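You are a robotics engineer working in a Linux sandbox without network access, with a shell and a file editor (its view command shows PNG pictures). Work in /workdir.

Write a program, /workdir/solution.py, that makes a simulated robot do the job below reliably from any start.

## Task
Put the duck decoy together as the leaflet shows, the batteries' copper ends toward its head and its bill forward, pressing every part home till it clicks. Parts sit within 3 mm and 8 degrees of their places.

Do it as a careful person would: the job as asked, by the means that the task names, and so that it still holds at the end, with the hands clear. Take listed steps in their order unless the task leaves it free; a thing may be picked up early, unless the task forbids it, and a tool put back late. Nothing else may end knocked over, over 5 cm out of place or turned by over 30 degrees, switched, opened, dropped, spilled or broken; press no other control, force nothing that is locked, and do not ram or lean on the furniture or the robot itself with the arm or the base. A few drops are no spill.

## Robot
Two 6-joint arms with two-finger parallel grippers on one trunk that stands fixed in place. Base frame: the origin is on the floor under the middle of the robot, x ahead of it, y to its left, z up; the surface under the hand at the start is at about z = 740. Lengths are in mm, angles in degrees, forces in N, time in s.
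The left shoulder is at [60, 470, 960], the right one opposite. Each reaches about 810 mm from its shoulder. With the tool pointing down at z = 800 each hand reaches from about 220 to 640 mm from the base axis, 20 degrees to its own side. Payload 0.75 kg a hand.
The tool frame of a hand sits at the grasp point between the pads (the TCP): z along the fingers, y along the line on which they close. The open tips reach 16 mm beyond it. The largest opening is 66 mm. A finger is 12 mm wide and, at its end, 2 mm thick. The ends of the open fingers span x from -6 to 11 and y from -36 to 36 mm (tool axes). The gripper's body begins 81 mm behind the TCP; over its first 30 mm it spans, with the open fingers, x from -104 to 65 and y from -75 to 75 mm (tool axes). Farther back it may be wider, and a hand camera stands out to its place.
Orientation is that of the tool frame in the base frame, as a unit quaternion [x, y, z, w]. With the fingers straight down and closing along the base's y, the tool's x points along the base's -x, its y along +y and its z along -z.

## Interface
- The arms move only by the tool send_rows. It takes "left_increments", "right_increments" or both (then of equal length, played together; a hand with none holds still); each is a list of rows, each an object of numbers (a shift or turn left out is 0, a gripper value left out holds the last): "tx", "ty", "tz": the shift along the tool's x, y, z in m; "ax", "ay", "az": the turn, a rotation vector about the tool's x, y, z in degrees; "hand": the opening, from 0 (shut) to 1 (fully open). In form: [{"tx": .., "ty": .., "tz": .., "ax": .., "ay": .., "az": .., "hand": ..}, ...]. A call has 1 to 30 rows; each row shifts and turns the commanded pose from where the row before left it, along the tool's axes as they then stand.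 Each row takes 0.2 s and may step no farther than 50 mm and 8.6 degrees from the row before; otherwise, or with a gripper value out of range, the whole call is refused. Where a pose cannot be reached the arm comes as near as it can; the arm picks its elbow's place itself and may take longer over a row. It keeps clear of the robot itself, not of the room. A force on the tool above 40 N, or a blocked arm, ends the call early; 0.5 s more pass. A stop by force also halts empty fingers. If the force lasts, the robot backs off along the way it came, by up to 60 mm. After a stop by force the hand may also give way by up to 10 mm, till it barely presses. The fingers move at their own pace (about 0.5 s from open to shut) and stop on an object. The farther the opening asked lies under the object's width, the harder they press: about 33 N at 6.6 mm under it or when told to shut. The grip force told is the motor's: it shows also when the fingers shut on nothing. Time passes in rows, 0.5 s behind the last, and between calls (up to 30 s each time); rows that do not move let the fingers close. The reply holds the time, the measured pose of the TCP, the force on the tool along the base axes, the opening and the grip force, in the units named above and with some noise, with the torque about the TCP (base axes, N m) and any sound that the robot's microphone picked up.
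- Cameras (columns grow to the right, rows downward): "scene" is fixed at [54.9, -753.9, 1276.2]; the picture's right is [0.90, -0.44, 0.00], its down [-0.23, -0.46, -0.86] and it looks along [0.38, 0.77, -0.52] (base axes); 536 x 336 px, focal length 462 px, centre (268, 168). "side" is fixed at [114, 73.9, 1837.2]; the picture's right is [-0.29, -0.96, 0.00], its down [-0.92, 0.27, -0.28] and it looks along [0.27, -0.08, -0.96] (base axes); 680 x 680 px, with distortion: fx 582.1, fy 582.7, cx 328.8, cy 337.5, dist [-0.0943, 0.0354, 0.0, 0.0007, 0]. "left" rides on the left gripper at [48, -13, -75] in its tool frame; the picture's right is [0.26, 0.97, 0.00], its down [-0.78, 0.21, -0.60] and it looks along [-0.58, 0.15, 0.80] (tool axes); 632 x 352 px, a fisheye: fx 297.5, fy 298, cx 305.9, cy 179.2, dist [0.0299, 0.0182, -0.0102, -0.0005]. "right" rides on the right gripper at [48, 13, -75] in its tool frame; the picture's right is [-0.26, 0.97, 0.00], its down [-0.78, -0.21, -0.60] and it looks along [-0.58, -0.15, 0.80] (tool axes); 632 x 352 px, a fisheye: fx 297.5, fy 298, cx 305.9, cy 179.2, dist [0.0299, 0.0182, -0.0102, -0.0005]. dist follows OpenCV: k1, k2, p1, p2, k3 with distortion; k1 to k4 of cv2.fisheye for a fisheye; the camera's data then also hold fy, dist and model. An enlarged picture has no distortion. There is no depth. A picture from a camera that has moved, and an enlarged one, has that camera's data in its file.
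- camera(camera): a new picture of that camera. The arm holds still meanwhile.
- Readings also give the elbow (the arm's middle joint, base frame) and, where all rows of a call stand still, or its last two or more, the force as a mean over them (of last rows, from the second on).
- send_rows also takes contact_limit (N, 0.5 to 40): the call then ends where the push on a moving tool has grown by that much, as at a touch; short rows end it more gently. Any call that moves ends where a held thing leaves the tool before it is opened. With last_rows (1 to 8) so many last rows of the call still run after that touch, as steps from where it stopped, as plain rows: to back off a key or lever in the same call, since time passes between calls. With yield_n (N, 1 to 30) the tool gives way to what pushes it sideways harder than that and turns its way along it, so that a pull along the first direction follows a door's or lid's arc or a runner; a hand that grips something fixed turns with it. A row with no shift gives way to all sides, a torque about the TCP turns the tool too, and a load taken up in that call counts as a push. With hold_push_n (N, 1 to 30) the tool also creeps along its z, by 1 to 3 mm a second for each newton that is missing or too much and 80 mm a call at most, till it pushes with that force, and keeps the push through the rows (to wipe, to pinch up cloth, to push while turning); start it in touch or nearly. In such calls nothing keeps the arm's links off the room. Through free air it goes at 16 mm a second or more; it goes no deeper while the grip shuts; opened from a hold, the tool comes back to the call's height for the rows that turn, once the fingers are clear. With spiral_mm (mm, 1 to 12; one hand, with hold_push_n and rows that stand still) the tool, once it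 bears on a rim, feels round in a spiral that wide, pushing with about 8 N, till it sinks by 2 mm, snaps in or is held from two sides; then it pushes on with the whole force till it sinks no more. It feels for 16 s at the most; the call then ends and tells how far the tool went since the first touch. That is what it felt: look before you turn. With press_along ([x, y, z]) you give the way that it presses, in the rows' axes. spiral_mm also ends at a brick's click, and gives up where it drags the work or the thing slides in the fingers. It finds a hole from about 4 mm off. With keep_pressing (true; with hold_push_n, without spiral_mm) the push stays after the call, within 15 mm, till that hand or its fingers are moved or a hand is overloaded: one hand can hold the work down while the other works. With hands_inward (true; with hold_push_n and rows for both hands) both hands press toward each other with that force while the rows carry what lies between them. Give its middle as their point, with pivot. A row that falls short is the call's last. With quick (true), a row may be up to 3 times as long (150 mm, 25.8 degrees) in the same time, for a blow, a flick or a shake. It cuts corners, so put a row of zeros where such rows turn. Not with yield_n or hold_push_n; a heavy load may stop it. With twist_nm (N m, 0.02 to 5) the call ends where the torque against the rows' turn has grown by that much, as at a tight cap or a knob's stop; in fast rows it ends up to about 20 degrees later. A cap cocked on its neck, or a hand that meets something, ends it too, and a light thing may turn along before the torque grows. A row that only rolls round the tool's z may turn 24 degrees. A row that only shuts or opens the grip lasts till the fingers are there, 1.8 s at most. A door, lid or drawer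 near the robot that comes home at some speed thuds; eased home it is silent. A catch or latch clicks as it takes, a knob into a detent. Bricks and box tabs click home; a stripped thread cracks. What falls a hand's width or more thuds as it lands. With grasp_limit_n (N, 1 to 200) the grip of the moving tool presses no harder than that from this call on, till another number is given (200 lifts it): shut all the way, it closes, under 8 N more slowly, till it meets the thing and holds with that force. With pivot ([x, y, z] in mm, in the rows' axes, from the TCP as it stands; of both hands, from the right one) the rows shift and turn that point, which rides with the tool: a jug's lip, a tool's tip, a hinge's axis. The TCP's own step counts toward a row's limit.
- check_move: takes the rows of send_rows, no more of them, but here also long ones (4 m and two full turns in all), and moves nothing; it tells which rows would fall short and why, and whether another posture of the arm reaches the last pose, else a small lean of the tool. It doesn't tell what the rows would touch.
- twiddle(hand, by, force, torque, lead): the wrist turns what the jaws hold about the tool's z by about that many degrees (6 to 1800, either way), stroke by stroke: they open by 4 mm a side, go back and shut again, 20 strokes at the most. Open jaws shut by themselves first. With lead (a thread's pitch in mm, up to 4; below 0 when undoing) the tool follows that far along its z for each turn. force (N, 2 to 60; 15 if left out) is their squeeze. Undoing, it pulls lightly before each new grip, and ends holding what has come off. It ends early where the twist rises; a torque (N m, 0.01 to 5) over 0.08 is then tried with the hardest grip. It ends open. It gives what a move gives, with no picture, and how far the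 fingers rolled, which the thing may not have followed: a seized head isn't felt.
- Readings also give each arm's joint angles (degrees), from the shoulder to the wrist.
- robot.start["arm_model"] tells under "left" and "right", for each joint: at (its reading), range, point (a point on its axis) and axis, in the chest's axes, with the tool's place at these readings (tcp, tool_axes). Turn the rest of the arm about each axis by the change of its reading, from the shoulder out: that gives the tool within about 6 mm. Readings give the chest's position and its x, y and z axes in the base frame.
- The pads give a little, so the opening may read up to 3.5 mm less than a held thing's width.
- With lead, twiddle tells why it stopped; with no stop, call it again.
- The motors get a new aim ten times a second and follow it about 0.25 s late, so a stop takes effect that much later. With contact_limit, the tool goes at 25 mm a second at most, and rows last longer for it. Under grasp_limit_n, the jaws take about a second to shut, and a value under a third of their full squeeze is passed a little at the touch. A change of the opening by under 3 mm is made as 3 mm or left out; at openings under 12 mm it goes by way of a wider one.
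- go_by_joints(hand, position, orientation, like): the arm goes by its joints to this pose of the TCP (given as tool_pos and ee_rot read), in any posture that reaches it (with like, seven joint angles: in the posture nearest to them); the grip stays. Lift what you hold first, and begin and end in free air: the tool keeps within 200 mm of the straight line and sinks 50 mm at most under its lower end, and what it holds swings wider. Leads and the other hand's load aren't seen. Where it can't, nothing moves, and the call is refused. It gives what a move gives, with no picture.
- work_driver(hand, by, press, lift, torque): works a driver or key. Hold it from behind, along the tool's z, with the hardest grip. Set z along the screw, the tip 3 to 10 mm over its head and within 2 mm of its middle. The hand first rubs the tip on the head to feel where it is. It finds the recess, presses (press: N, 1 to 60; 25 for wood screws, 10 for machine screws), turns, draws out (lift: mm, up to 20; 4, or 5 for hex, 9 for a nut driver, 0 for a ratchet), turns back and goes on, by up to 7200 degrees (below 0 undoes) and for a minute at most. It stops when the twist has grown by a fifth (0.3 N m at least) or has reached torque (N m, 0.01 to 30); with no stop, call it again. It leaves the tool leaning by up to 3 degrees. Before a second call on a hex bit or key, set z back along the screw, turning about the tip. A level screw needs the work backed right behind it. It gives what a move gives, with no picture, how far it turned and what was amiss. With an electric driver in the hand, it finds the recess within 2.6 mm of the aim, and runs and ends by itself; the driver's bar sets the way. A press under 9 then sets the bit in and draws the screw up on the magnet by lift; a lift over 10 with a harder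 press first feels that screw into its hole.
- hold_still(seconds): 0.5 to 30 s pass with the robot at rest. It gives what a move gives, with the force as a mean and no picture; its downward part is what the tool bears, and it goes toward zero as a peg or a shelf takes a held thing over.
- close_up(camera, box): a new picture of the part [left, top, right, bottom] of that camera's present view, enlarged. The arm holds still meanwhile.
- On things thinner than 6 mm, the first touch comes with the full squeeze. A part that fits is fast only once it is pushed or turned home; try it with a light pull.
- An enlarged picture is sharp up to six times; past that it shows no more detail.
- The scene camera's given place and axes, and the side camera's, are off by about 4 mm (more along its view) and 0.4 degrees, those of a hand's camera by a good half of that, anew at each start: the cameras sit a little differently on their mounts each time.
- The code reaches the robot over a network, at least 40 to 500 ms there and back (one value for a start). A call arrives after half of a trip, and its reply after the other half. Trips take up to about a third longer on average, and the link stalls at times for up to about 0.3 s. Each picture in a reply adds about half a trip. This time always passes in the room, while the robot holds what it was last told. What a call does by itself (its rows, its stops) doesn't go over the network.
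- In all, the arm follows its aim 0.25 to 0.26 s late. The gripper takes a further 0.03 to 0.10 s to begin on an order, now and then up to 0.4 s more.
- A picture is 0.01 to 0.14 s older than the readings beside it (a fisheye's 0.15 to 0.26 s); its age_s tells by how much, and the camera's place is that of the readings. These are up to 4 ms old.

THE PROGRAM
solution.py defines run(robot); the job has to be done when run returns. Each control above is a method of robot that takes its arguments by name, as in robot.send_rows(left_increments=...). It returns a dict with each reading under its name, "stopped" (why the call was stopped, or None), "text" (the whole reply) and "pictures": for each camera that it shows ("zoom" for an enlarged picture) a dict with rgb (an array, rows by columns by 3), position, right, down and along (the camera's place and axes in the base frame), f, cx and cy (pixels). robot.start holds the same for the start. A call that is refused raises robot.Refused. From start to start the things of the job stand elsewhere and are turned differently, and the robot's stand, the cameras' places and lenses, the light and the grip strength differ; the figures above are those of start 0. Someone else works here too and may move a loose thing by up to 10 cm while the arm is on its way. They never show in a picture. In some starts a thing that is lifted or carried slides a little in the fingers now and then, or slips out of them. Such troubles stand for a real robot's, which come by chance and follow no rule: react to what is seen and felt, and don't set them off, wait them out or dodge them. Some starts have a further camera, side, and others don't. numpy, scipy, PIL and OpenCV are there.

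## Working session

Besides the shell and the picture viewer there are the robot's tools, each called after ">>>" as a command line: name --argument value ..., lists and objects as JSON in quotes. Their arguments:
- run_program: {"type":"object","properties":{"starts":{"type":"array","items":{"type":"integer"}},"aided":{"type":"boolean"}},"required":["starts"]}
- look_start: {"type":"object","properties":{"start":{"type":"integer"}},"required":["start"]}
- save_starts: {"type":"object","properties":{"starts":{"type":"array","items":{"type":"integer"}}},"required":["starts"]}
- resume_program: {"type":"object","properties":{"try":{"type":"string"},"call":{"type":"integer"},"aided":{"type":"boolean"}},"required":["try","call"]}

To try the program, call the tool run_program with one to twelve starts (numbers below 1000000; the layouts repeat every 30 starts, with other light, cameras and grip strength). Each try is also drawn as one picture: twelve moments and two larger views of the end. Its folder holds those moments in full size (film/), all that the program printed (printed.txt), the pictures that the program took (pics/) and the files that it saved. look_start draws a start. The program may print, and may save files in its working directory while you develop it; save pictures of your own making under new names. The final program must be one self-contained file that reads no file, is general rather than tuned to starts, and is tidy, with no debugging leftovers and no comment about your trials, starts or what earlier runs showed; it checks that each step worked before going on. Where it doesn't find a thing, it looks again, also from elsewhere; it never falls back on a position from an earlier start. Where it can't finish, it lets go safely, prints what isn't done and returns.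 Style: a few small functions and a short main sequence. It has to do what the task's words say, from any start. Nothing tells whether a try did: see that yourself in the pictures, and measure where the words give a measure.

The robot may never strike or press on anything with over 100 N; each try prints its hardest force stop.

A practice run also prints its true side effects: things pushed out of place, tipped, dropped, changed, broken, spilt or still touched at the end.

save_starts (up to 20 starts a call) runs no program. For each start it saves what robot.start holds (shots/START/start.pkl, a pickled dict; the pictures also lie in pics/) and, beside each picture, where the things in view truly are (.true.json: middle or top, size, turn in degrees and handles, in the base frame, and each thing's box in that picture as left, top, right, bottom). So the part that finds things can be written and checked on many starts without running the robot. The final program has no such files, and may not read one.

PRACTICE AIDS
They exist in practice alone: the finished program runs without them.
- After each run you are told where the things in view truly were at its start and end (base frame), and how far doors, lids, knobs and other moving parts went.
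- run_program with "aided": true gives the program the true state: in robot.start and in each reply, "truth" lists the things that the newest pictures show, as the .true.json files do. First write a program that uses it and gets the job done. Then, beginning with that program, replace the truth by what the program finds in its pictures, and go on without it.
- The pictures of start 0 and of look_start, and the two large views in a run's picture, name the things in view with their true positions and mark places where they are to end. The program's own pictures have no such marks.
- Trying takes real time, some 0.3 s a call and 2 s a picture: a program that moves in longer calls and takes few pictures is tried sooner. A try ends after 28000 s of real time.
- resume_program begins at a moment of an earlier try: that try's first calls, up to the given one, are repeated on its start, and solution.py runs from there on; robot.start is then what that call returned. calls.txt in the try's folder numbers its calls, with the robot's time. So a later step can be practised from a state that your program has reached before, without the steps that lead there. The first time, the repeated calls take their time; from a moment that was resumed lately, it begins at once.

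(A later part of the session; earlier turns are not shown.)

```bash
cd /workdir/src; cat d_arm.py e_bench.py f_parts.py
```

```text
# ---------------------------------------------------------------- the arms

LOWEST, HIGHEST = np.array([-120, -90, 14, -172, 12, -172]), np.array([130, 69, 160, 172, 123, 172])
UPPER_ARM, LOWER_ARM, HAND = np.array([59.55, 0, 300]), 300., 199.75
SWING = np.array([6, 4, 6, 10, 10, 10])  # what the joints can follow in one row
FINE = np.array([.05, .05, .07, .12, .12, .3])  # the least move that is worth making
STIFFNESS = np.array([4, 6, 5, 1.6, 2.2, 1.6])  # N m a degree
WIDEST, EMPTY, PACE = 66., 1., 15  # the jaws open, and shut on nothing; mm a row in free air near things


def about_y(angle):
    c, s = np.cos(np.radians(angle)), np.sin(np.radians(angle))
    return np.array([[c, 0, s], [0, 1, 0], [-s, 0, c]])


def about_z(angle):
    c, s = np.cos(np.radians(angle)), np.sin(np.radians(angle))
    return np.array([[c, -s, 0], [s, c, 0], [0, 0, 1]])


class Arm:
    """One arm. Its joint angles q are the true ones: the readings plus the errors found by calibration."""

    def __init__(self, robot, name):
        self.robot, self.name, self.side = robot, name, 1 if name == "right" else -1
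        self.shoulder = np.array([60, -470 * self.side, 960.])
        self.error = np.zeros(12)  # of the six joints, then the nudge of the camera on its mount
        self.trim = np.zeros((2, 6))  # what the commands lack for joints that move down, and up
        self.held, self.clicked = None, False  # held is a part and its pose in the tool frame
        self.note(robot.hold_still(seconds=1.5))
        self.aim, self.lens = self.read, robot.camera(camera=name)["pictures"][name]
        self.mount = inv(self.forward(self.read)) @ camera_pose(self.lens)

    q = property(lambda self: self.read + self.error[:6])
    tool = property(lambda self: self.forward(self.q))

    def links(self, q):
        """The poses of the forearm, at the elbow, and of the tool."""
        R = about_z(self.side * q[0]) @ about_y(q[1])
        forearm = pose(R @ about_y(q[2]), self.shoulder + R @ UPPER_ARM)
        R = forearm[:3, :3] @ about_z(self.side * q[3]) @ about_y(q[4]) @ about_z(self.side * q[5])
        return forearm, pose(R, forearm[:3, 3] + LOWER_ARM * forearm[:3, 2] + HAND * R[:, 2])

    def forward(self, q):
        return self.links(q)[1]

    def body(self, q, width):
        """Shapes and poses of the forearm and the hand."""
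        return list(zip((FOREARM, hand_shape(round(width))), self.links(q)))

    def load(self):
        """The same for what the hand holds, if anything."""
        return [(self.held[0].shape, self.tool @ self.held[1])] if self.held else []

    def points(self, q, width):
        forearm, tool = self.links(q)
        return np.r_[carry(forearm, FOREARM.skin(22.)), carry(tool, hand_points(round(width)))]

    def joints(self, T):
        """The joint angles for a tool pose, or for an array of them."""
        x, y, z = np.moveaxis(T[..., :3, 3] - HAND * T[..., :3, 2] - self.shoulder, -1, 0)
        upper, kink = np.linalg.norm(UPPER_ARM), np.arctan2(UPPER_ARM[0], UPPER_ARM[2])
        bend = np.arccos(np.clip((x * x + y * y + z * z - upper ** 2 - LOWER_ARM ** 2) / (2 * upper * LOWER_ARM), -1, 1))
        pan = np.arctan2(y, x)
        lean = np.arctan2(np.hypot(x, y), z) - np.arctan2(np.sin(bend), upper / LOWER_ARM + np.cos(bend))
        x, y, z = np.moveaxis(T[..., :3, :3], (-2, -1), (0, 1))
        x, y = np.cos(pan) * x + np.sin(pan) * y, np.cos(pan) * y - np.sin(pan) * x
        x, z = np.cos(lean + bend) * x - np.sin(lean + bend) * z, np.cos(lean + bend) * z + np.sin(lean + bend) * x
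        wrist = np.arctan2(y[2], x[2]), np.arccos(np.clip(z[2], -1, 1)), np.arctan2(z[1], -z[0])
        q = np.degrees(np.stack([pan, lean - kink, bend + kink, *wrist], axis=-1))
        return q * [self.side, 1, 1, self.side, 1, self.side]

    def spare(self, T):
        """How far the joints are from their limits at a tool pose; below 0 it is out of reach."""
        q = self.joints(T) - self.error[:6]
        return np.minimum((q - LOWEST) / [1, 1, 2.5, 1, 1, 1], HIGHEST - q).min(-1)

    def note(self, reply):
        def reading(what):
            return reply[f"{self.name}_{what}"]
        self.read = self.joints(pose(Rotation.from_quat(reading("ee_rot")).as_matrix(), reading("tool_pos")))
        self.width, self.force, self.angles = reading("grip_width"), np.array(reading("force")), reading("joint angles")

    def play(self, rows, **how):
        """Plays rows and listens for a part going home or coming out; gives the reason if they were stopped."""
        reply = self.robot.send_rows(**{self.name + "_increments": rows}, **how)
        self.note(reply)
        for sound in re.findall("snap|click|pop", str(reply.get("heard"))):
            self.clicked = sound != "pop"
        if reply["stopped"] or how:
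            self.aim = self.read
        return reply["stopped"]

    def send(self, rows):
        for k in range(0, len(rows), 30):
            stopped = self.play(rows[k:k + 30])
            if stopped:
                raise Trouble(f"the {self.name} arm was stopped: {stopped}")

    def feel(self, way, force):
        """Presses along a way, feels round for the hole, and pushes on into it with this force."""
        self.play([{}] * 3, hold_push_n=force, spiral_mm=4, press_along=(way @ self.forward(self.read)[:3, :3]).tolist())

    def anchor(self):
        """Sets the robot's commanded pose, which stops and pressing have shifted, to the one reckoned here."""
        T = self.forward(self.aim)
        if self.spare(self.forward(self.aim + self.error[:6])) > 0:
            with suppress(self.robot.Refused):
                self.note(self.robot.go_by_joints(hand=self.name, position=T[:3, 3].tolist(), like=self.angles,
                                                  orientation=Rotation.from_matrix(T[:3, :3]).as_quat().tolist()))

    def rows(self, aim, step):
        """The rows that take the commanded joint angles to these. They are rounded as the robot would round them."""
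        n, excess = int(np.max(np.abs(aim - self.aim) / SWING)) + 1, 2
        while excess > 1:
            poses = [self.forward(q) for q in np.linspace(self.aim, aim, n + 1)]
            excess = np.max(np.array([apart(A, B) for A, B in zip(poses, poses[1:])]) / [step, min(8, step / 4)])
            n = max(n + 1, int(n * excess))
        rows, at = [], poses[0]
        for T in poses[1:]:
            move = gap(inv(at) @ T, np.eye(4))
            move = np.r_[move[:3].round(1), move[3:].round(2)]
            rows.append(dict(zip(("tx", "ty", "tz", "ax", "ay", "az"), np.r_[move[:3] / 1000, move[3:]].tolist())))
            at = at @ nudge(np.eye(4), move)
        self.aim = self.joints(at)
        return rows

    def command(self, q, way):
        """The command that holds the joints at q, ahead of their sag and of the friction of those that move a way."""
        elbow, wrist = carry(self.links(q)[0], [(0, 0, 0), (0, 0, LOWER_ARM)]) - self.shoulder
        load = (np.hypot(*elbow[:2]) * .6 + np.hypot(*wrist[:2])) / 72
        sag, friction = np.array([[0, .2 + .16 * load, .25, 0, 0, 0], [.15, .2 + .12 * load, .38, .15, .2, .15]])
        return q - self.error[:6] - sag + way * friction + (self.trim[0] * (1 - way) + self.trim[1] * (1 + way)) / 2

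    def move(self, path, step):
        """Moves through these joint angles; at the pace for free air it learns from what it misses."""
        rows, last, way = [], self.q, np.zeros(6)
        for q in path:
            moving = np.abs(q - last) > FINE
            turned, way = np.any(moving & (np.sign(q - last) != way)), np.where(moving, np.sign(q - last), way)
            rows += self.rows(self.command(last, way * .9), 30) if turned and step < 20 else []
            rows += self.rows(self.command(q, way), step)
            last = np.where(moving, q, last)
        self.send(rows + [{}])
        if step == PACE:
            self.trim = np.clip(self.trim + .6 * np.clip(path[-1] - self.q, -.4, .4) * [way < 0, way > 0], -.6, .6)

    def line(self, T):
        """Joint angles along the straight way to T; what the hand holds turns about its own origin."""
        grip = self.held[1] if self.held else np.eye(4)
        start, way = self.tool @ grip, gap(T @ grip, self.tool @ grip)
        n = int(np.max(apart(T, self.tool) / [10, 4])) + 1
        poses = np.array([nudge(start, way * k / n) @ inv(grip) for k in range(n + 1)])
        if self.spare(poses[1:]).min() < -4 or np.abs(np.diff(self.joints(poses), axis=0)).max() > 25:
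            raise Trouble(f"the {self.name} arm cannot go straight on from here")
        return np.clip(self.joints(poses[1:]), LOWEST - 1 + self.error[:6], HIGHEST + 1 + self.error[:6])

    def straight(self, T, step=PACE):
        self.move(self.line(T), step)

    def settle(self, T, along, tolerance):
        """Goes straight to T through free air, and works off what friction has left; along one way it matters less."""
        for count in range(5):
            self.straight(T)
            miss = gap(self.tool, T)
            print('     settle', miss[:3], self.trim[:, :3].round(2).tolist())  #dev
            if np.linalg.norm(np.r_[miss[:3] - .7 * along * (along @ miss[:3]), miss[3:] / 2]) < tolerance:
                return
            if count and np.linalg.norm(miss[:3]) > 8:
                raise Trouble(f"something is in the {self.name} hand's way")

    def lean(self, T, point, force):
        """Pushes on a point with this force, by leading the soft joints' command past the pose T."""
        q, at = self.joints(T), carry(inv(T), point)
        slopes = [(carry(self.forward(q + d / 100), at) - point) * 100 for d in np.eye(6)]
        way = np.clip((self.joints(shift(*unit(force) * 2) @ T) - q) / FINE, -1, 1)
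        return self.play(self.rows(self.command(q, way) + np.degrees(slopes @ force) / 1000 / STIFFNESS, 8) + [{}])

    def grip(self, width):
        self.send([{"hand": min(width / WIDEST, 1.)}, {}])

    def look(self, point, radius, covers=()):
        """A view of the ball round a point."""
        X = carry(inv(self.tool @ self.mount), point)
        off = np.arctan2(np.hypot(*X[:2]), X[2])
        centre = unit(X[:2]) * off * (1 + .04 * off ** 2) * self.lens["f"] + [self.lens["cx"], self.lens["cy"]]
        size, half = self.lens["rgb"].shape[1::-1], np.arctan(radius / np.linalg.norm(X)) * self.lens["f"]
        centre = np.clip(centre, 0, size)
        corners = np.clip([centre - half, centre + half], 0, size).astype(int)
        picture = self.robot.close_up(camera=self.name, box=corners.ravel().tolist())["pictures"]["zoom"]
        self.read = self.joints(camera_pose(picture) @ inv(self.mount))
        return View(picture, self, covers)


# ---------------------------------------------------------------- the bench: where things are, and the free ways

class Bench:
    def __init__(self, robot, parts):
        self.robot, self.arms = robot, [Arm(robot, "right"), Arm(robot, "left")]
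        self.duck, self.leaflet, self.parts, self.sightings = None, None, parts, []
        self.random = np.random.default_rng(0)

    @property
    def table(self):
        return self.duck[2, 3] + TABLE

    def other(self, arm):
        return self.arms[arm is self.arms[0]]

    def things(self, *but):
        """Shapes and poses of what has been found on the bench."""
        return ([(shape, T) for shape, T in ((DUCK, self.duck), (LEAFLET, self.leaflet)) if T is not None]
                + [(part.shape, part.place.pose) for part in self.parts if part.place and part not in but])

    def room(self, points, *but, limit=30., besides=()):
        """How near the points come to anything, up to limit."""
        if self.duck is None:
            return min(limit, points[:, 2].min() - RIM - 135)
        limit, zones = min(limit, points[:, 2].min() - self.table), [(FIXTURES, self.duck), (STAND, np.eye(4))]
        if self.leaflet is None:
            zones += [(LEAFLET, self.duck @ shift(145, y, TABLE)) for y in (-90, 90)]
        for shape, T in [*self.things(*but), *zones, *besides]:
            limit = shape.distance(T, points, limit)
        return limit

    def clearance(self, arm, q, limit=30.):
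        """How near the arm, with what it holds, comes to anything, the other arm included."""
        points, other = arm.points(q, arm.width), self.other(arm)
        if arm.held:
            points = np.r_[points, carry(arm.forward(q) @ arm.held[1], arm.held[0].shape.skin())]
        return self.room(points, limit=limit, besides=other.body(other.q, other.width) + other.load())

    def travel(self, arm, goal):
        """Takes the arm to these joint angles through free air."""
        arm.anchor()
        ends = [(arm.forward(q)[:3, 3], self.clearance(arm, q) - 2) for q in (arm.q, goal)]

        def free(q):
            need = min([25] + [room + .2 * np.linalg.norm(arm.forward(q)[:3, 3] - at) for at, room in ends])
            return self.clearance(arm, q) >= need

        for attempt in range(200):
            rise = np.outer(self.random.uniform(0, min(attempt * 4, 45), 2), [0, -1, 0, 0, 0, 0])
            vias = np.array([arm.q, goal]) + rise + self.random.normal(0, attempt / 10, (2, 6))
            stops = [arm.q, *np.clip(vias, LOWEST, HIGHEST), goal]
            path = [q for a, b in zip(stops, stops[1:])
                    for q in np.linspace(a, b, int(np.max(np.abs(b - a) / [2, 2, 2, 4, 4, 6])) + 2)[1:]]
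            if all(free(path[k]) for k in self.random.permutation(len(path))):
                return arm.move(stops[1:], 45)
        raise Trouble(f"there is no free way for the {arm.name} arm")

    def park(self, arm):
        if arm.q[0] > -25:
            self.travel(arm, np.array([-35, -20, 105, 0, 95, 0.]))

    def use(self, arm):
        """Gets the other arm out of this one's way, unless it holds a part."""
        if not self.other(arm).held:
            self.park(self.other(arm))
        return arm

    def viewpoints(self, arm, target, distances, slant=50, room=45, count=60):
        """Joint angles from which the arm's camera sees the target past its fingers."""
        found, ray, other = [], arm.mount[:3, :3] @ unit(np.array([0, -.33, 1])), self.other(arm)
        busy = other.body(other.q, other.width) if other.held else []
        for _ in range(3000):
            lean = turn(z=self.random.uniform(-180, 180)) @ turn(y=180 - slant * self.random.uniform() ** .5)
            camera = shift(*target) @ lean @ turn(z=self.random.uniform(-180, 180))
            camera = camera @ shift(z=-self.random.uniform(*distances))
            tool = camera @ turn(*np.degrees(np.cross(ray, [0, 0, 1]))) @ shift(*-arm.mount[:3, 3])
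            if (arm.spare(tool) > 5
                    and self.room(arm.points(arm.joints(tool), WIDEST), limit=room, besides=busy + other.load()) >= room
                    and not any(shape.hides(T, camera[:3, 3], [target + 20 * UP])[0] for shape, T in self.things()[:2])
                    and not any(shape.hides(T, camera[:3, 3], [target])[0] for shape, T in busy)):
                found.append(arm.joints(tool))
            if len(found) == count:
                break
        return found

    def view_from(self, arm, q, target, radius, covers=()):
        self.travel(self.use(arm), q)
        return arm.look(target, radius, covers)

    def view_of(self, target, radius, distances, but=(), toward=np.zeros(3)):
        """A view of the target from a posture near the present one, if possible from the side toward; or None."""
        for slant, arm in product((55 if toward.any() else 25, 60), self.arms[::1 if target[1] < 0 else -1]):
            spots = not arm.held and self.viewpoints(arm, target, distances, slant, 35, 12)
            if spots:
                eyes = unit(np.array([(arm.forward(q) @ arm.mount)[:3, 3] for q in spots]) - target)
                way = np.abs(spots - arm.q) @ [1, 1, 1, .5, .5, .3]
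                return self.view_from(arm, spots[np.argmin(way - 400 * eyes @ toward)], target, radius, self.things(*but))

    def find_duck(self):
        """Looks over the bench until the body's bay shows."""
        guesses = [shift(x, y, RIM) @ turn(z=yaw)
                   for x, y, yaw in product((380, 450, 520), range(-320, 401, 60), range(-9, 10, 3))]
        for y, arm in product((0, -200, 200, 0, -350, 350), self.arms):
            target = np.array([450, y, RIM])
            spots = y * arm.side < 150 and self.viewpoints(arm, target, (350, 430), 35, count=15)
            if spots:
                view = self.view_from(arm, min(spots, key=lambda q: np.abs(q - arm.q).sum()), target, 260)
                shown = [T for T in guesses if view.shows(T[None, :3, 3])[0]]
                match = best_fit(DUCK, [view], search(DUCK, view, shown, 70, 8), [20, 20, 20, 5, 5, 5])
                print('  first', arm.name, y, '%.2f' % match.share, match.count)  #dev
                if match.share > .78 and match.count > 170:
                    self.duck, self.sightings = shift(*match.pose[:2, 3], RIM), [(view, view.inward @ match.pose)]
                    return self.calibrate()
        raise Trouble("the duck's body is not in sight")

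    def sight_duck(self, view):
        """Finds the duck in a view and learns from it."""
        axis = self.duck[:3, 3] - view.eye
        guesses = [nudge(self.duck, np.r_[axis * k, unit(axis) * a]) for k in (0, -.06, .06) for a in range(-9, 10, 3)]
        found = [self.duck] + search(DUCK, view, guesses, np.linalg.norm(axis) / 6, 4)
        match = best_fit(DUCK, [view], found, [10, 10, 10, 4, 4, 4])
        print('  sight', view.arm.name, '%.2f' % match.share, match.count)  #dev
        if match.share > .72:
            self.sightings.append((view, view.inward @ match.pose))
            self.calibrate()

    def calibrate(self):
        """Fits the duck's pose and both arms' errors to all sightings of the duck."""
        usual = np.tile([.6, .6, .6, 2, 2, 3, 2, 2, 2, .25, .25, .25], 2)

        def misfit(x):
            duck, errors = shift(*x[:3]) @ turn(z=x[3]), dict(zip(self.arms, x[4:].reshape(2, 12)))
            each = [gap(v.poses(errors[v.arm])[1] @ T, duck) / [.4, .4, .4, .25, .25, .25] for v, T in self.sightings]
            return np.r_[np.ravel(each), (x[2] - RIM) / 2, x[4:] / usual]

        x = np.r_[self.duck[:3, 3], gap(self.duck, np.eye(4))[5], self.arms[0].error, self.arms[1].error]
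        x = least_squares(misfit, x, loss="soft_l1", f_scale=2, max_nfev=20).x
        self.duck, self.arms[0].error, self.arms[1].error = shift(*x[:3]) @ turn(z=x[3]), x[4:16], x[16:]
        off = np.abs(misfit(x)[:6 * len(self.sightings)]).reshape(-1, 6).max(1)
        self.misfit = off  #dev
        if len(off) > 5 and off.max() > 6:
            print('  dropped', off)  #dev
            del self.sightings[off.argmax()]
            self.calibrate()

    def learn_arm(self, arm):
        """Views the duck from postures as unlike as may be, which shows the arm's errors."""
        chosen, target = [arm.q], carry(self.duck, (15, 0, 0))
        for count, distances, slant in ((7, (190, 330), 50), (3, (190, 330), 50), (5, (300, 450), 65)):
            spots = self.viewpoints(arm, target, distances, slant, count=120)
            for _ in range(count if spots else 0):
                chosen.append(max(spots, key=lambda q: np.linalg.norm((chosen - q) * [3, 2, 2, 1, 2, .5], axis=1).min()))
            for q in sorted(chosen[-count:] if spots else [], key=lambda q: q[3]):
                self.sight_duck(self.view_from(arm, q, target, 110))
            if sum(view.arm is arm for view, _ in self.sightings) >= 7:
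                return
        raise Trouble(f"the {arm.name} hand's camera does not make out the duck")


# ---------------------------------------------------------------- the parts

FAN = [turn(y=pitch) for pitch in range(-45, 46, 15)]
PLAY = 8  # the jaws open this much wider than a part
# tool is in the part's frame and includes lean, which the jaws square up. Only a firm grasp serves for fitting.
Grasp = namedtuple("Grasp", "tool width firm risk lean", defaults=(0, np.eye(4)))
# Where a part can be. In a seat, out leads out of it; the part is past its mouth, and then clear, so far out.
Place = namedtuple("Place", "pose out mouth clear", defaults=(UP, 0, 0))


def grasps(frames, reach, width, firm=True, risk=0):
    """The fingers come down each frame's z and close along its y, with their tips so far past its origin."""
    return [Grasp(F @ turn(y=180) @ turn(z=flip) @ shift(-2.3, 0, reach - 16), width, firm, risk)
            for F in frames for flip in (0, 180)]


class Part:
    """A part with its grasps, its poses at rest on the table, and the turns that leave it the same (twins).

    If it has a top, the shut fingers can press it home there.
    """

    def __init__(self, name, shape, tint, holds, rests, seat, twins=(np.eye(4),), top=None, side=0):
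        self.name, self.shape, self.tint, self.seat, self.twins = name, shape, tint, seat, np.array(twins)
        self.grasps = [g for g in holds if shape.distance(inv(g.tool), hand_points(g.width + PLAY), 2) >= 1.8]
        self.pokes = grasps([shift(z=top) @ turn(z=yaw) @ turn(x=lean)
                             for lean in (0, 15, 30, 45) for yaw in range(0, 360, 45) if top], 0, 0)
        rests = [T @ shift(*-shape.middle) for T in rests]
        self.rests = [shift(z=-carry(T, shape.points)[:, 2].min()) @ T for T in rests]
        self.side, self.place, self.lost_at, self.firm, self.misses, self.home = side, None, None, True, 0, False


def battery(x):
    holds = grasps(FAN, 6, 26) + grasps([turn(z=90) @ F for F in FAN], 6, 50, False)
    holds += grasps([shift(x=18 * end) @ turn(y=pitch * end) for end in (1, -1) for pitch in range(-45, 91, 15)], 5, 26, False)
    return Part("battery", BATTERY, DARK, holds, [np.eye(4)], Place(shift(x, 0, -16.6), UP, 24, 48),
                [turn(x=roll) for roll in (0, 180, 135, -135, 90, -90, 10, -10, 20, -20)], 12.9)


def receiver():
    holds = grasps([shift(z=z) @ turn(y=pitch) for z in (1, 5) for pitch in range(-135, 136, 15)], 2, 26)
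    holds += grasps([turn(y=face) @ turn(z=90) @ F for face in (-90, 90) for F in FAN], 2, 25, False)
    holds += grasps([turn(z=90) @ turn(y=pitch) for pitch in range(0, 360, 45)], -2, 14, False)
    return Part("receiver", RECEIVER, YELLOW, holds, [turn(y=90), turn(), turn(x=90), turn(x=180)],
                Place(shift(-56.8, 0, -21.5), UP, 11, 52), [np.eye(4), turn(z=180)], 12.5)


def hatch():
    holds = [g for yaw, width in ((0, 12), (90, 47))
             for g in grasps([shift(z=12) @ turn(z=yaw) @ F for F in FAN], 4.5, width)]
    holds += grasps([turn(y=180) @ shift(x, 0, 3.5) @ F for x in (-40, 0, 40) for F in FAN[1:-1]], 1, 60, False)
    return Part("hatch", HATCH, DARK, holds, [turn(), turn(x=153), turn(x=180)], Place(np.eye(4), UP, 7, 30),
                [np.eye(4), turn(z=180)], 18)


def head():
    neck = [shift(z=9.5) @ turn(z=side * around) @ turn(y=90 - min(rise, (around - 80) * .8))
            for side in (1, -1) for around in (60, 75, 90, 100, 110, 120, 135, 150) for rise in (-40, -20, 0, 20, 40)]
    holds = grasps(np.unique(neck, axis=0), 6, 35) + grasps([shift(6, 0, 40) @ F for F in FAN], 10, 41, True, 2)
    holds += grasps([shift(46, 0, 34.4) @ turn(y=14) @ turn(x=side * roll) @ F
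                     for side in (1, -1) for roll in (70, 90, 110) for F in FAN], 6, 15, False, 10)
    return Part("head", HEAD, GREEN, holds, [turn(x=87), turn(x=-87)], Place(shift(107, 0, 1.8), UP, 16, 36), top=62.3)


def wing(side):
    """The leaflet shows the left wing (side 1) brown side up, and the right one white side up."""
    hub = [shift(y=19) @ turn(y=roll) @ turn(x=pitch) @ turn(z=90)
           for roll in range(0, 360, 15) for pitch in (-30, -15, 0, 15) if abs(roll % 180 - 90) > 20]
    blade = [shift(x, 100) @ turn(y=np.sign(x) * 90) @ turn(z=90) @ F for x in (-26, 26) for F in FAN]
    seat = Place(shift(37.2, side * 72.4, -41.8) @ turn(x=90 - side * 90), np.array([0, side, 0.]), 17, 36)
    holds = grasps(hub, 9, 15) + grasps([F for F in hub if abs(F[2, 2]) > .9], 5, 15) + grasps(blade, 8, 4, False)
    return Part("wing", WING, PAPER, holds, [turn(), turn(y=180)], seat, side=side)
```

```bash
cd /workdir/src; cat g_plan.py h_find.py
```

```text
# ---------------------------------------------------------------- planning: which hand takes a part how

BACK = 60  # the hand comes at a part, and leaves it, from this far along its fingers
Step = namedtuple("Step", "cost arm grasp place")
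NO_STEP, COST = Step(np.inf, None, None, None), attrgetter("cost")
LEANS = [shift(z=12) @ turn(x=angle) @ shift(z=-13) for angle in (-12, 12)]
HANDOVER = 13  # the cost of changing hands


def seat_of(bench, part):
    return part.seat._replace(pose=bench.duck @ part.seat.pose, out=bench.duck[:3, :3] @ part.seat.out)


def strain(spare, room):
    """The cost of coming near the joints' limits and near things."""
    return max(12 - spare, 0) ** 2 / 16 + 12 / room - 1.5 if spare > 2 and room > .5 else np.inf


def step_at(bench, part, arm, grasp, place, slack=0.):
    """The cheapest way, among the part's twins, to take or leave it at a place with this grasp."""
    T = place.pose @ part.twins @ grasp.tool
    away = shift(*place.out * place.clear) @ T if place.clear else T @ shift(z=-BACK)
    ways = np.array([T @ shift(z=-back) for back in np.linspace(0, BACK, 5)] + [away])
    spare, best = arm.spare(ways).min(0) + 2 * slack, NO_STEP
    for k in np.flatnonzero(T[:, 2, 2] < .3):
        room = 8
        for q, share in zip(arm.joints(ways[:, k]) if spare[k] > 2 else [], (1, 1, 2, 2, 2, 2)):
            if strain(spare[k], room) < best.cost:
                free = bench.room(arm.points(q, grasp.width + PLAY), part, limit=8 * share)
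                room = min(room, free / share + slack)
        if strain(spare[k], room) < best.cost:
            room = bench.room(carry(away[k] @ inv(grasp.tool), part.shape.skin()), part, limit=room)
        if strain(spare[k], room) < best.cost:
            best = Step(strain(spare[k], room), arm, grasp, place._replace(pose=place.pose @ part.twins[k]))
    return best


def taking(bench, part, arm, grasp, slack):
    """The step that takes the part up with this grasp; where there is no room for it, the hand leans to a side."""
    step = step_at(bench, part, arm, grasp, part.place, slack)
    if step.cost > 8 and not part.place.mouth:
        leaning = [grasp._replace(tool=grasp.tool @ lean, lean=lean) for lean in LEANS]
        other = min((step_at(bench, part, arm, g, part.place, slack) for g in leaning), key=COST)
        step = min(step, other._replace(cost=other.cost + 8), key=COST)
    return step


def between_hands(first, second):
    """How near two hands come to each other while one takes a part over from the other, with these grasps."""
    room = 8 * (first.tool[:3, 2] @ second.tool[:3, 2] < .2)
    for back, play in ((0, 0), (0, PLAY), (8, PLAY), (20, PLAY), (BACK, PLAY)):
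        for stays, goes in ((first, second), (second, first)):
            if room > 2:
                points = carry(goes.tool @ shift(z=-back), hand_points(goes.width + play))
                room = hand_shape(stays.width).distance(stays.tool, points, room)
    return room


def beside(part, hold, taker, grasp):
    """The step, as yet without a place, by which a hand takes the part with a twin of this grasp next to a hold."""
    options = [grasp._replace(tool=twin @ grasp.tool) for twin in part.twins]
    return min((Step(strain(99, between_hands(hold, g) - 1.5), taker, g, None) for g in options), key=COST)


def meeting(bench, part, giver, hold, step, spots):
    """The same step at the best of these poses in the air: easy to reach, low, and not over the duck."""
    hands = [(arm, g.tool @ shift(z=-back)) for arm, g in ((giver, hold), step[1:3]) for back in (0, BACK)]
    spare = np.min([arm.spare(spots @ T) for arm, T in hands], axis=0)
    _, aside, height = carry(inv(bench.duck), spots[:, :3] @ np.r_[part.shape.middle, 1]).T
    liked = np.argsort(height / 20 - np.minimum(abs(aside), 150) / 15 - np.minimum(spare, 22))
    for k in liked[spare[liked] > 8][:12]:
        postures = [(arm, arm.joints(spots[k] @ T)) for arm, T in hands]
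        forearms = {arm: arm.body(q, 0)[:1] for arm, q in postures}
        points = carry(spots[k], part.shape.skin())
        if all(bench.room(np.r_[arm.points(q, WIDEST), points], part, besides=forearms[bench.other(arm)]) >= 30
               for arm, q in postures):
            return step._replace(cost=step.cost + strain(spare[k], 8), place=Place(spots[k]))
    return NO_STEP


def air_spots(bench, part, count=4000):
    """Poses of the part in the air between the two shoulders."""
    spots = np.tile(np.eye(4), (count, 1, 1))
    spots[:, :3, :3] = Rotation.from_quat(bench.random.normal(size=(count, 4))).as_matrix()
    spots[:, :3, 3] = bench.random.uniform([340, -180, RIM + 10], [480, 180, RIM + 240], (count, 3))
    return spots @ shift(*-part.shape.middle)


def hold_of(arm):
    return Grasp(inv(arm.held[1]), round(arm.width + 1), arm.held[0].firm)


def plan(bench, part, slack=0.):
    """The steps that bring the part to its seat: taking it unless it is held, changing hands, and fitting it.

    The more has gone wrong with the part, the more the grasps are varied.
    """
    held = [(arm, hold_of(arm)) for arm in bench.arms if arm.held]
    hands, seat, spots = list(product(bench.arms, part.grasps)) + held, seat_of(bench, part), air_spots(bench, part)
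    n, steps, sides = len(hands), {}, np.array([arm.side for arm, _ in hands])
    costs = np.pad(np.where(sides[:, None] != sides, HANDOVER + 2., np.inf), (0, 2), constant_values=np.inf)
    for k, (arm, grasp) in enumerate(hands):
        steps[n, k] = NO_STEP if held else taking(bench, part, arm, grasp, slack)
        steps[k, n + 1] = step_at(bench, part, arm, grasp, seat, max(slack, k >= n - len(held))) if grasp.firm else NO_STEP
        costs[n, k], costs[k, n + 1] = steps[n, k].cost + 1, steps[k, n + 1].cost + 1
    risks = np.r_[[grasp.risk for _, grasp in hands] + bench.random.uniform(0, 3 * part.misses, n), 0, 0]
    while True:
        graph = csgraph_from_dense(costs + risks, np.inf)
        total, before = dijkstra(graph, indices=n - len(held), return_predecessors=True)
        chain = [n + 1]
        while before[chain[0]] >= 0:
            chain.insert(0, before[chain[0]])
        links = list(zip(chain, chain[1:]))
        vague = [link for link in links if not steps.get(link, NO_STEP).place]
        if not vague:
            bench.cost, bench.tries = total[-1], len(steps) - 2 * n  #dev
            return [steps[link] for link in links]
        a, b = vague[0]
        if (a, b) in steps:
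            found = {b: meeting(bench, part, *hands[a], steps[a, b], spots)}
        else:
            found = {b: beside(part, hands[a][1], *hands[b]) for b in np.flatnonzero(sides != sides[a])}
        for b, step in found.items():
            steps[a, b], costs[a, b] = step, step.cost + HANDOVER + (step.place is None)


# ---------------------------------------------------------------- finding the parts

ON_TABLE = [8, 8, 2, 4, 4, 10]  # how far off a guess at a lying part may be


def table_grid(bench):
    x, y = np.mgrid[-200:380:4, -450:480:4]
    return carry(bench.duck, np.stack([x, y, 0 * x + TABLE + 14], axis=-1))


def seen_cells(view, grid):
    return cv2.erode(np.uint8(view.shows(grid.reshape(-1, 3))).reshape(grid.shape[:2]), np.ones((3, 3))) > 0


def blobs(bench, view, part):
    """The points over the table where the view shows a patch of the part's colour and size."""
    grid = table_grid(bench)
    seen = seen_cells(view, grid) & ((grid[..., 1] - bench.duck[1, 3]) * part.side >= 0)
    if not seen.any():
        return []
    colour = np.log(cv2.remap(view.image, np.float32(view.pixels(grid)), None, cv2.INTER_LINEAR) + 1)
    strength = np.clip((colour - np.median(colour[seen], axis=0)) @ part.tint, 0, 25 / part.shape.radius) * seen
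    xx, xy, yy = (gaussian_filter(strength, part.shape.radius / 12, order=d) for d in ((2, 0), (1, 1), (0, 2)))
    roundness = -(xx + yy) - np.hypot(xx - yy, 2 * xy)
    peaks = (roundness == cv2.dilate(roundness, np.ones((11, 11)))) & (roundness > roundness.max() / 5)
    return grid[peaks][np.argsort(-roundness[peaks])[:5]]


def shown(view, shape, T):
    """The share of a shape that lies open to the view."""
    return 0. if T is None else view.shows(carry(T, shape.skin())).mean()


def recognise(bench, part, views, point, radius):
    """The match in the first view for the part lying within radius of a point; all views have a say in it."""
    guesses = [shift(*point[:2], bench.table) @ turn(z=yaw) @ rest for rest in part.rests for yaw in range(0, 360, 10)]
    matches = [fit(part.shape, views[:1], T, ON_TABLE) for T in search(part.shape, views[0], guesses, radius, 10, True)]
    return max(matches, default=Match(None),
               key=lambda m: m.score + sum(fit(part.shape, [v], m.pose, [3] * 6).score for v in views[1:]))


def inspect(bench, part, view, point):
    """Looks at what may be the part from near by, till it is plain how it lies; tells whether it is the part."""
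    views, radius, toward = [view], part.shape.radius, np.zeros(3)
    match = recognise(bench, part, views, point, 10 + radius / 2)
    if match.share < .75 or shown(view, part.shape, match.pose) < .45:
        return False
    print('  blob', part.name, point - bench.duck[:3, 3], '%.2f %.2f' % match[1:3], match.count)  #dev
    for _ in range(4):
        if part.shape is RECEIVER:  # only its label tells which way round it is
            toward = unit((match.pose[:3, 2] + bench.random.normal(0, .1, 3)) * [1, 1, 0])
            plain = any(unit(v.eye - match.pose[:3, 3]) @ match.pose[:3, 2] > .25 for v in views[:-1])
        else:
            plain = match.least > .75 and shown(views[0], part.shape, match.pose) > .8
        point = carry(match.pose, part.shape.middle)
        near = None if plain else bench.view_of(point, radius + 40, (170 + radius, 230 + radius), [part], toward)
        if near is None:
            break
        views.insert(0, near)
        match = recognise(bench, part, views, point, 15)
        print('    near', gap(match.pose, bench.duck) if match.count else None, '%.2f %.2f' % match[1:3], match.count)  #dev
        if match.share < .65 or match.least < .4 and shown(near, part.shape, match.pose) > .8:
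            return False
    skin = carry(match.pose, part.shape.skin())
    if match.least > .6 and all(shape.distance(T, skin, 0) > -8 for shape, T in bench.things()):
        part.place = Place(match.pose)
    return bool(part.place)


def find_leaflet(bench):
    """Finds where the leaflet stands; till then the arms keep out of every place where it may stand."""
    guesses = [bench.duck @ shift(185, y, TABLE) @ turn(z=yaw) for y in (-70, 0, 70) for yaw in range(-12, 13, 3)]
    views = []
    for y in (200, -200) * 3:
        views += filter(None, [bench.view_of(carry(bench.duck, (140, y, TABLE)), 240, (350, 440))])
        found = [T for view in views for T in search(LEAFLET, view, guesses, 70, 2, level=True)]
        found = [T @ shift(y=along) for T in found for along in range(-60, 61, 15)]
        match = best_fit(LEAFLET, views, found, [10, 10, 1, .2, .3, 4], (20, 14, 10))
        print('  leaflet', match.count and gap(match.pose, bench.duck), '%.2f' % match.share, match.count)  #dev
        if len(views) > 1 and match.share > .7 and match.count > 150:
            bench.leaflet = match.pose
            return


def survey(bench, parts):
    """Looks at what has been seen least of the table, first where one was lost; tells whether these parts are found."""
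    grid = table_grid(bench)

    def around(point, radius):
        return np.exp(-np.sum((grid - point)[..., :2] ** 2, axis=2) / radius ** 2)

    unseen = .05 + around(carry(bench.duck, (30, -270, 0)), 250) + around(carry(bench.duck, (30, 270, 0)), 250)
    unseen += sum(20 * around(part.lost_at, 100) for part in parts if part.lost_at is not None)
    for shape, T in bench.things()[:2]:
        unseen *= 1 - .9 * shape.hides(T, T[:3, 3] + 1000 * UP, grid.reshape(-1, 3)).reshape(unseen.shape)
    for _ in range(30):
        target = grid.reshape(-1, 3)[gaussian_filter(unseen, 14, mode="constant").argmax()]
        unseen *= 1 - .6 * around(target, 90)
        view = bench.view_of(target, 240, (330, 440))
        print('  survey', (target - bench.duck[:3, 3])[:2], view and view.arm.name)  #dev
        if view:
            unseen *= 1 - .85 * cv2.erode(np.float32(seen_cells(view, grid)), np.ones((9, 9)))
            for part in sorted(parts, key=lambda p: -p.shape.radius):
                view.covers = bench.things()
                if part.place is None:
                    any(inspect(bench, part, view, point) for point in blobs(bench, view, part))
        if all(part.place for part in parts):
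            return True
    return False
```

```bash
cd /workdir/src; cat i_handle.py j_main.py dev.py x5.py; cat build.sh ../w/lg.sh
```

```text
# ---------------------------------------------------------------- taking and fitting the parts

def look_again(bench, arm, part, place):
    """The part's pose from where the hand is now, or None if it is not about at that place."""
    shape, other = part.shape, bench.other(arm)
    view = arm.look(carry(place.pose, shape.middle), shape.radius + 25, bench.things(part) + other.body(other.q, other.width))
    if other.held:
        match = best_fit(shape, [view], [place.pose] + search(shape, view, [place.pose], 6), [2] * 6, (12, 8, 4, 3))
    else:
        span = 10 if place.mouth else 2
        guesses = [nudge(place.pose, np.r_[0, 0, 0, place.out * 6 * k]) for k in range(-span, span + 1)]
        guesses = [place.pose] + search(shape, view, guesses, 25, span, level=True)
        match = best_fit(shape, [view], guesses, np.r_[4, 4, 2, 3 + 3 * np.abs(place.out)])
    match = widen(shape, [view], place.pose, match)
    print('  look', part.name, gap(match.pose, place.pose), '%.2f' % match.share, match.count)  #dev
    return match.pose if match.share > .6 else None


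def look_in_hand(arm, sure=False):
    """Finds how the part sits in the fingers, where it may have slid; gives the view."""
    part, grip = arm.held
    if arm.width < EMPTY:
        raise Trouble(f"the {part.name} slipped out of the fingers")
    view, T, axes = arm.look(arm.tool[:3, 3], 75), arm.tool @ grip, arm.tool[:3, :3]
    match = fit(part.shape, [view], T, [.3] * 6 if sure else [2, 1, 2, 3, 4, 3], (4, 3) if sure else (12, 8, 4, 3), axes)
    guesses = [arm.tool @ turn(y=angle) @ grip for angle in range(-40, 41, 8)]
    slid = best_fit(part.shape, [view], [T] + search(part.shape, view, guesses, 12), [4, 1, 4, 2, 6, 2], (12, 8, 4, 3), axes)
    print('  in hand', gap(inv(arm.tool) @ match.pose, grip), '%.2f' % match.share, match.count, 'slid', slid.count and gap(inv(arm.tool) @ slid.pose, grip), '%.2f' % slid.share, slid.count)  #dev
    match = widen(part.shape, [view], T, better(match, slid))
    if match.share > .55:
        arm.held = part, inv(arm.tool) @ match.pose
    return view


def reach_for(bench, part, arm, grasp, place, opening):
    """Brings the hand to the part by a last look at it, and gives the part's pose.

    Where the part is sure to be, in a hand or in its seat, the hand goes on even if the look does not make it out.
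    """
    giver = bench.other(arm)
    bench.use(arm).grip(opening)
    bench.travel(arm, arm.joints(place.pose @ grasp.tool @ shift(z=-BACK)))
    seen = look_again(bench, arm, part, place)
    if seen is None and not giver.held and opening:
        part.place, part.lost_at = None, place.pose[:3, 3]
        raise Trouble(f"the {part.name} is no longer where it was")
    seen = place.pose if seen is None else seen
    part.place, T = part.place and place._replace(pose=seen), seen @ grasp.tool
    if np.any(apart(seen @ shift(*part.shape.middle), place.pose @ shift(*part.shape.middle)) > [8, 12]) or arm.spare(T) < 0:
        giver.held = giver.held and (part, inv(giver.tool) @ seen)
        raise Trouble(f"the {part.name} is not as it was seen before")
    arm.settle(T @ shift(z=-18), T[:3, 2], 1.5)
    arm.straight(T, 9)
    print('  at grasp', gap(arm.tool, T), arm.force)  #dev
    return seen


def back_off(arm):
    arm.straight(arm.tool @ shift(z=-BACK))


def close_on(part, arm, grasp, seen):
    """Shuts the fingers on the part at this pose."""
    arm.grip(0)
    print('  width', arm.width, grasp.width, gap(arm.tool, seen @ grasp.tool), arm.force)  #dev
    if not max(grasp.width - 6, EMPTY) < arm.width < grasp.width + 5:
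        arm.grip(grasp.width + PLAY)
        back_off(arm)
        raise Trouble(f"the fingers missed the {part.name}")
    off = gap(inv(arm.tool) @ seen @ grasp.tool, np.eye(4)) * [1, 0, 1, 0, 1, 0]
    arm.held, arm.clicked, part.firm = (part, nudge(grasp.lean, off) @ inv(grasp.tool)), False, grasp.firm


def lift(arm):
    """Takes the held part out of its place."""
    part = arm.held[0]
    if part.place:
        place, part.place = part.place, None
        arm.straight(shift(*place.out * place.clear) @ arm.tool if place.clear else arm.tool @ shift(z=-BACK))


def let_go(arm):
    arm.held = None
    arm.grip(arm.width + PLAY + 1)
    back_off(arm)


def take(bench, part, arm, grasp, place):
    """Takes the part up from where it lies."""
    q = arm.joints(place.pose @ grasp.tool)
    play = max([PLAY] + [p for p in (12, 16) if bench.room(arm.points(q, grasp.width + p), part) > 2])
    close_on(part, arm, grasp, reach_for(bench, part, arm, grasp, place, grasp.width + play))
    lift(arm)
    look_in_hand(arm)


def hand_over(bench, part, arm, grasp, place):
    """Takes the part out of the other hand."""
    giver = bench.use(bench.other(arm))
    bench.travel(giver, giver.joints(place.pose @ inv(giver.held[1])))
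    look_in_hand(giver)
    place = Place(giver.tool @ giver.held[1])
    if between_hands(hold_of(giver), grasp) < 1 or arm.spare(place.pose @ grasp.tool @ shift(z=-BACK)) < 0:
        raise Trouble(f"the {part.name} has slid in the fingers")
    close_on(part, arm, grasp, reach_for(bench, part, arm, grasp, place, grasp.width + PLAY))
    let_go(giver)
    look_in_hand(arm)


def take_aim(bench, arm, place):
    """Finds how the held part stands over its seat, in views from both hands that show the duck with it."""
    part, views = arm.held[0], [look_in_hand(arm, True)]
    T, target = arm.tool @ arm.held[1], place.pose[:3, 3] + place.out * place.clear / 2
    views[:0] = filter(None, [bench.view_of(target, 85, (170, 250), toward=np.array([0, arm.side, 0]))])
    bench.use(arm)
    for view in list(views):
        hand = arm.body(arm.q, arm.width) * (view.arm is not arm)
        view.covers = bench.things()[2:] + hand + arm.load()
        duck = fit(DUCK, [view], bench.duck, [1.5, 1.5, 1, .2, .2, .3], (10, 5, 3))
        print('  duck', gap(duck.pose, bench.duck), '%.2f' % duck.share, duck.count)  #dev
        view.covers = bench.things() + hand
        view.place(bench.duck @ inv(duck.pose))
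        if duck.share < .6 or duck.count < 40:
            views.remove(view)
        elif view.arm is arm:
            T = view.tool @ arm.held[1]
    if views and views[0].arm is not arm:
        guesses = [T] + search(part.shape, views[0], [T], 8)
        match = widen(part.shape, views, T, best_fit(part.shape, views, guesses, [2, 2, 2, 3, 3, 3], (12, 8, 4, 3)))
        print('  second', gap(match.pose, T), len(views), '%.2f' % match.share, match.count)  #dev
        T = match.pose if match.share > .6 else T
    arm.held = part, inv(arm.tool) @ T


def press(arm, grip, place, limit):
    """Pushes a part into its seat harder and harder till it clicks, and then eases off."""
    start = pose(place.pose[:3, :3], (arm.tool @ grip)[:3, 3])

    def push(force):
        T = shift(*place.out * (gap(arm.tool @ grip, start)[:3] @ place.out)) @ start
        stopped = arm.lean(T @ inv(grip), T[:3, 3], -force * place.out)
        print('    press', force, gap(arm.tool @ grip, place.pose), 'F', arm.force, arm.width, arm.clicked)  #dev
        return stopped

    for force in range(8, limit + 1, 6):
        if push(force):
            return
        if arm.clicked or gap(arm.tool @ grip, place.pose)[:3] @ place.out < -7:
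            break
    push(force / 3)


def poking(bench, part):
    """The best step for pressing the part home with the shut fingers."""
    return min((step_at(bench, part, *hand, part.place) for hand in product(bench.arms, part.pokes)), key=COST, default=NO_STEP)


def poke(bench, part, arm, grasp, place):
    """Presses a part that lies in its seat home with the shut fingers."""
    print(' poke', arm.name, (place.pose @ grasp.tool)[:3, 2])  #dev
    arm.clicked = False
    seen = reach_for(bench, part, arm, grasp, place, 0)
    if not arm.clicked:
        press(arm, inv(arm.tool) @ seen, place._replace(pose=seen), 50)
    part.home = arm.clicked
    back_off(arm)


def insert(bench, part, arm, grasp, place):
    """Puts the held part into its seat and presses it home."""
    def tool(height):
        return shift(*place.out * height) @ place.pose @ inv(arm.held[1])

    def within(height):
        way = (arm.tool @ arm.held[1] - place.pose)[:3, 3]
        return arm.clicked or way @ place.out < height and np.linalg.norm(np.cross(way, place.out)) < 6

    bench.travel(bench.use(arm), arm.joints(tool(place.clear)))
    take_aim(bench, arm, place)
    if arm.spare(tool(0)) < 0 or bench.room(arm.points(arm.joints(tool(0)), arm.width)) < -1.5:
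        raise Trouble(f"the {part.name} has slid in the fingers")
    arm.settle(tool(place.mouth + 4), place.out, 1.)
    print('  above', gap(arm.tool, tool(place.mouth + 4)), 'F', arm.force)  #dev
    part.place, inside = place, place.mouth - 3.5
    for depth in np.linspace(place.mouth - 6, 0, place.mouth // 6 + 1):
        arm.straight(tool(depth), 5)
        print('  in %.0f' % depth, gap(arm.tool, tool(depth)), 'F', arm.force, arm.width, arm.clicked)  #dev
        if arm.clicked or not within(inside):
            break
    for _ in range(2):
        if within(place.mouth + 3) and not within(inside) and part.shape is not BATTERY:  # a battery would tip
            arm.feel(-place.out, 8)
            print('  felt', gap(arm.tool, tool(0)), 'F', arm.force, arm.width, arm.clicked)  #dev
    if within(inside) and not arm.clicked:
        press(arm, arm.held[1], place, 20 if poking(bench, part).arm else 44)
    if not within(min(inside, 9)):
        raise Trouble(f"the {part.name} caught on its way in")
    leave(bench, part, arm)


def leave(bench, part, arm):
    """Lets go of a part in its seat; if it has not clicked yet, presses it from above."""
    part.place, part.home = part.place._replace(pose=arm.tool @ arm.held[1]), arm.clicked
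    let_go(arm)
    part.home = arm.clicked
    step = NO_STEP if part.home else poking(bench, part)
    if step.arm:
        poke(bench, part, *step[1:])
    if not part.home:
        raise Trouble(f"the {part.name} has not clicked")


def set_down(bench, arm):
    """Lays what the hand holds on a free part of the table."""
    part, grip = arm.held
    skin = carry(grip, part.shape.skin())
    for x, y, yaw, heading, slant in bench.random.uniform([-130, -380, 0, 0, 0], [90, 380, 360, 360, 90], (3000, 5)):
        T = bench.duck @ shift(x, y) @ turn(z=heading) @ turn(y=180 - slant) @ turn(z=yaw)
        T = shift(z=bench.table + 2 - carry(T, skin)[:, 2].min()) @ T
        above = shift(z=BACK) @ T
        if (arm.spare(np.array([T, above, T @ shift(z=-BACK)])).min() > 5 and carry(T @ grip, part.shape.middle)[2] < bench.table + 26
                and bench.room(np.r_[carry(shift(z=15) @ T, skin), arm.points(arm.joints(T), arm.width + PLAY) + 13 * UP]) > 14):
            bench.travel(bench.use(arm), arm.joints(above))
            arm.straight(T, 9)
            break
    lose(arm)


def lose(arm):
    """Opens the hand; where its part lies then has to be seen."""
    arm.held[0].place, arm.held[0].lost_at = None, arm.tool[:3, 3]
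    let_go(arm)


def recover(bench, part):
    """Gets the hands free after a step that went wrong."""
    for arm in bench.arms:
        if arm.held and arm.width < EMPTY:
            lose(arm)
        elif arm.held and arm.clicked:
            leave(bench, part, arm)
        elif arm.held:
            lift(arm)


def advance(bench, part):
    """Does the next step on the part's way to its seat."""
    holder = next((arm for arm in bench.arms if arm.held), None)
    if not (holder or part.place or survey(bench, [part])):
        raise GiveUp(f"the {part.name} is not in sight")
    steps = plan(bench, part) or plan(bench, part, 1)
    if steps:
        print(part.name, '%.0f' % bench.cost, 'held' * bool(holder), ' '.join('%s%d%s' % (s.arm.name[0].upper(), s.grasp.width, np.round(s.place.pose @ s.grasp.tool, 1)[:3, 2]) for s in steps), steps[0].place.pose[:3, 3])  #dev
        action = insert if len(steps) == 1 else hand_over if holder else take
        action(bench, part, *steps[0][1:])
    elif holder:
        set_down(bench, holder)
    else:
        raise GiveUp(f"no hand can take the {part.name} from where it lies")


def install(bench, part):
    save_state(bench, 's%d' % bench.parts.index(part))  #dev
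    for _ in range(24):
        attempt(bench, recover, bench, part)
        if part.home:
            look_again(bench, next(arm for arm in bench.arms if arm.q[0] > -25), part, seat_of(bench, part))  #dev
            return
        part.misses += not attempt(bench, advance, bench, part)
    raise GiveUp(f"the {part.name} does not go home")


# ---------------------------------------------------------------- the job

def attempt(bench, step, *args, tries=1):
    """Runs a step till it gets through without trouble; tells whether it did."""
    for _ in range(tries):
        try:
            step(*args)
            return True
        except (Trouble, bench.robot.Refused) as trouble:
            print(trouble)
    return False


def get_bearings(bench):
    """Finds the duck, learns the arms' errors on it, and finds the leaflet and the parts."""
    if not attempt(bench, bench.find_duck, tries=3):
        raise GiveUp("the duck's body is not found")
    for arm in bench.arms:
        if not attempt(bench, bench.learn_arm, arm, tries=3):
            raise GiveUp(f"the {arm.name} arm cannot be calibrated")
    print('duck', gap(bench.duck, np.eye(4)), bench.misfit.max(), bench.arms[0].error, bench.arms[1].error)  #dev
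    attempt(bench, find_leaflet, bench, tries=3)
    attempt(bench, survey, bench, bench.parts, tries=3)
    show(bench)  #dev


def clear_hands(bench):
    for arm in bench.arms:
        if arm.held:
            lift(arm)
            set_down(bench, arm)
    for arm in bench.arms:
        bench.park(arm)


def all_parts():
    """In the leaflet's order."""
    return [battery(40.2), battery(-11.5), receiver(), hatch(), head(), wing(1), wing(-1)]


def run(robot):
    bench = Bench(robot, all_parts())
    BENCH[:] = [bench]  #dev
    try:
        get_bearings(bench)
        for part in bench.parts:
            install(bench, part)
    except GiveUp as reason:
        print(reason)
    attempt(bench, clear_hands, bench, tries=3)
    missing = [part.name for part in bench.parts if not part.home]
    print("Not fitted: " + ", ".join(missing) if missing else "The decoy is put together.")


# ---------------------------------------------------------------- development only
import pickle, time
np.set_printoptions(precision=1, suppress=True, linewidth=220)
import builtins, sys, traceback
SPY = [None]
def print(*a, **k):
    with open('dev.txt', 'a') as f: builtins.print('%3d' % (SPY[0].n if SPY[0] else 0), *a, file=f)
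class Spy:
    def __init__(s, robot):
        s.robot, s.start, s.Refused, s.log, s.n, s.t0, s.last = robot, robot.start, robot.Refused, [], 0, time.time(), robot.start
        s.truth = robot.start.get('truth'); SPY[0] = s
    def __getattr__(s, name):
        def call(**k):
            r = getattr(s.robot, name)(**k); s.n += 1
            d = {a: b for a, b in r.items() if a not in ('pictures',)}
            d['call'], d['args'], d['n'] = name, k, s.n
            s.log.append(d)
            if 'time_s' in r: s.last = r
            if r.get('heard') or r.get('stopped'): print('      **', r.get('heard'), str(r.get('stopped'))[:70], [v for k, v in r.items() if 'since the first' in k])
            if r.get('truth'): s.truth = r['truth']
            return r
        return call
    def save(s):
        pickle.dump(s.log, open('log.pkl', 'wb')); print('calls', s.n, 'real %.0f s' % (time.time() - s.t0), 'robot', s.last['time_s'])
VIEWS = []
_look = Arm.look
def look(self, point, radius, covers=()):
    v = _look(self, point, radius, covers); v.n = self.robot.n; v.width = self.width; v.tag = TAG[0]; VIEWS.append(v); return v
Arm.look = look
TAG = ['']
_fit = fit
def fit(shape, views, *a, **k):
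    m = _fit(shape, views, *a, **k)
    for v in views:
        if m.count and hasattr(v, 'n'):
            best = v.__dict__.setdefault('fits', {}); name = next(n for n in ('DUCK','HEAD','HATCH','WING','BATTERY','RECEIVER','LEAFLET') if globals()[n] is shape)
            if name not in best or m.score > best[name][1]: best[name] = (v.inward @ m.pose, m.score)
    return m
def dump_views(bench, name='views.pkl'):
    pickle.dump(dict(duck=bench.duck, error={a.name: a.error for a in bench.arms},
        views=[dict(n=v.n, arm=v.arm.name, read=v.read, mount=v.arm.mount, f=v.f, centre=v.centre, width=v.width, tag=v.tag, fits=getattr(v, 'fits', {})) for v in VIEWS]), open(name, 'wb'))
def save_state(b, name):
    pickle.dump(dict(duck=b.duck, leaflet=b.leaflet, arms=[dict(error=a.error, aim=a.aim, trim=a.trim, held=a.held and (b.parts.index(a.held[0]), a.held[1])) for a in b.arms], n=b.robot.n,
        parts=[dict(place=p.place and tuple(p.place), home=p.home, firm=p.firm) for p in b.parts]), open(name + '.pkl', 'wb'))
    print('STATE', name, 'call', b.robot.n, 'time', b.robot.last['time_s'], 'real %.0f' % (time.time() - b.robot.t0))
def load_state(b, name):
    D = pickle.load(open(name, 'rb')); b.duck, b.leaflet = D['duck'], D.get('leaflet'); b.robot.n += D['n']
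    for p, d in zip(b.parts, D['parts']):
        if 'place' in d: p.__dict__.update(d); p.place = p.place and Place(*p.place)
    for a, d in zip(b.arms, D['arms']):
        a.__dict__.update(d); a.held = a.held and (b.parts[a.held[0]], a.held[1])
def start(robot):
    return Bench(Spy(robot), all_parts())
def show(b):
    for p in b.parts: print(' ', p.name, p.place and gap(p.place.pose, b.duck))
def said(r):
    t = r['text']; return ' | '.join(l for l in t.split('\n') if not l.startswith(('left', 'right', 'chest', 'time_s', 'truth')))[:400]
def tell(robot, name):
    return [(t['centre'], t['yaw'], t['tilt']) for t in robot.truth or [] if name in t['name']]
BENCH = []
_run = run
def run(robot):
    try: _run(Spy(robot))
    except Exception: print(traceback.format_exc()); builtins.print('CRASH')
    finally:
        b = BENCH[0]; b.robot.save(); dump_views(b); builtins.print([p.name for p in b.parts if not p.home])
#!/bin/bash
cd /workdir/src
cat [a-j]_*.py > ../w/core.py
cat ../w/core.py dev.py $@ > ../solution.py
python3 -c "import sys;sys.path.insert(0,'/workdir');import solution"
#!/bin/bash
# lg.sh try from to
awk -v a=$2 -v b=$3 '$1+0>=a && $1+0<=b && $1 ~ /^[0-9]+$/' /workdir/runs/$1/dev.txt | grep -v -E "${4:-settle}" | sed -E 's/ +/ /g; s/stopped in row [0-9]+ \((left|right) hand\): //; s/\[ /[/g' | cut -c1-${W:-150}
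```

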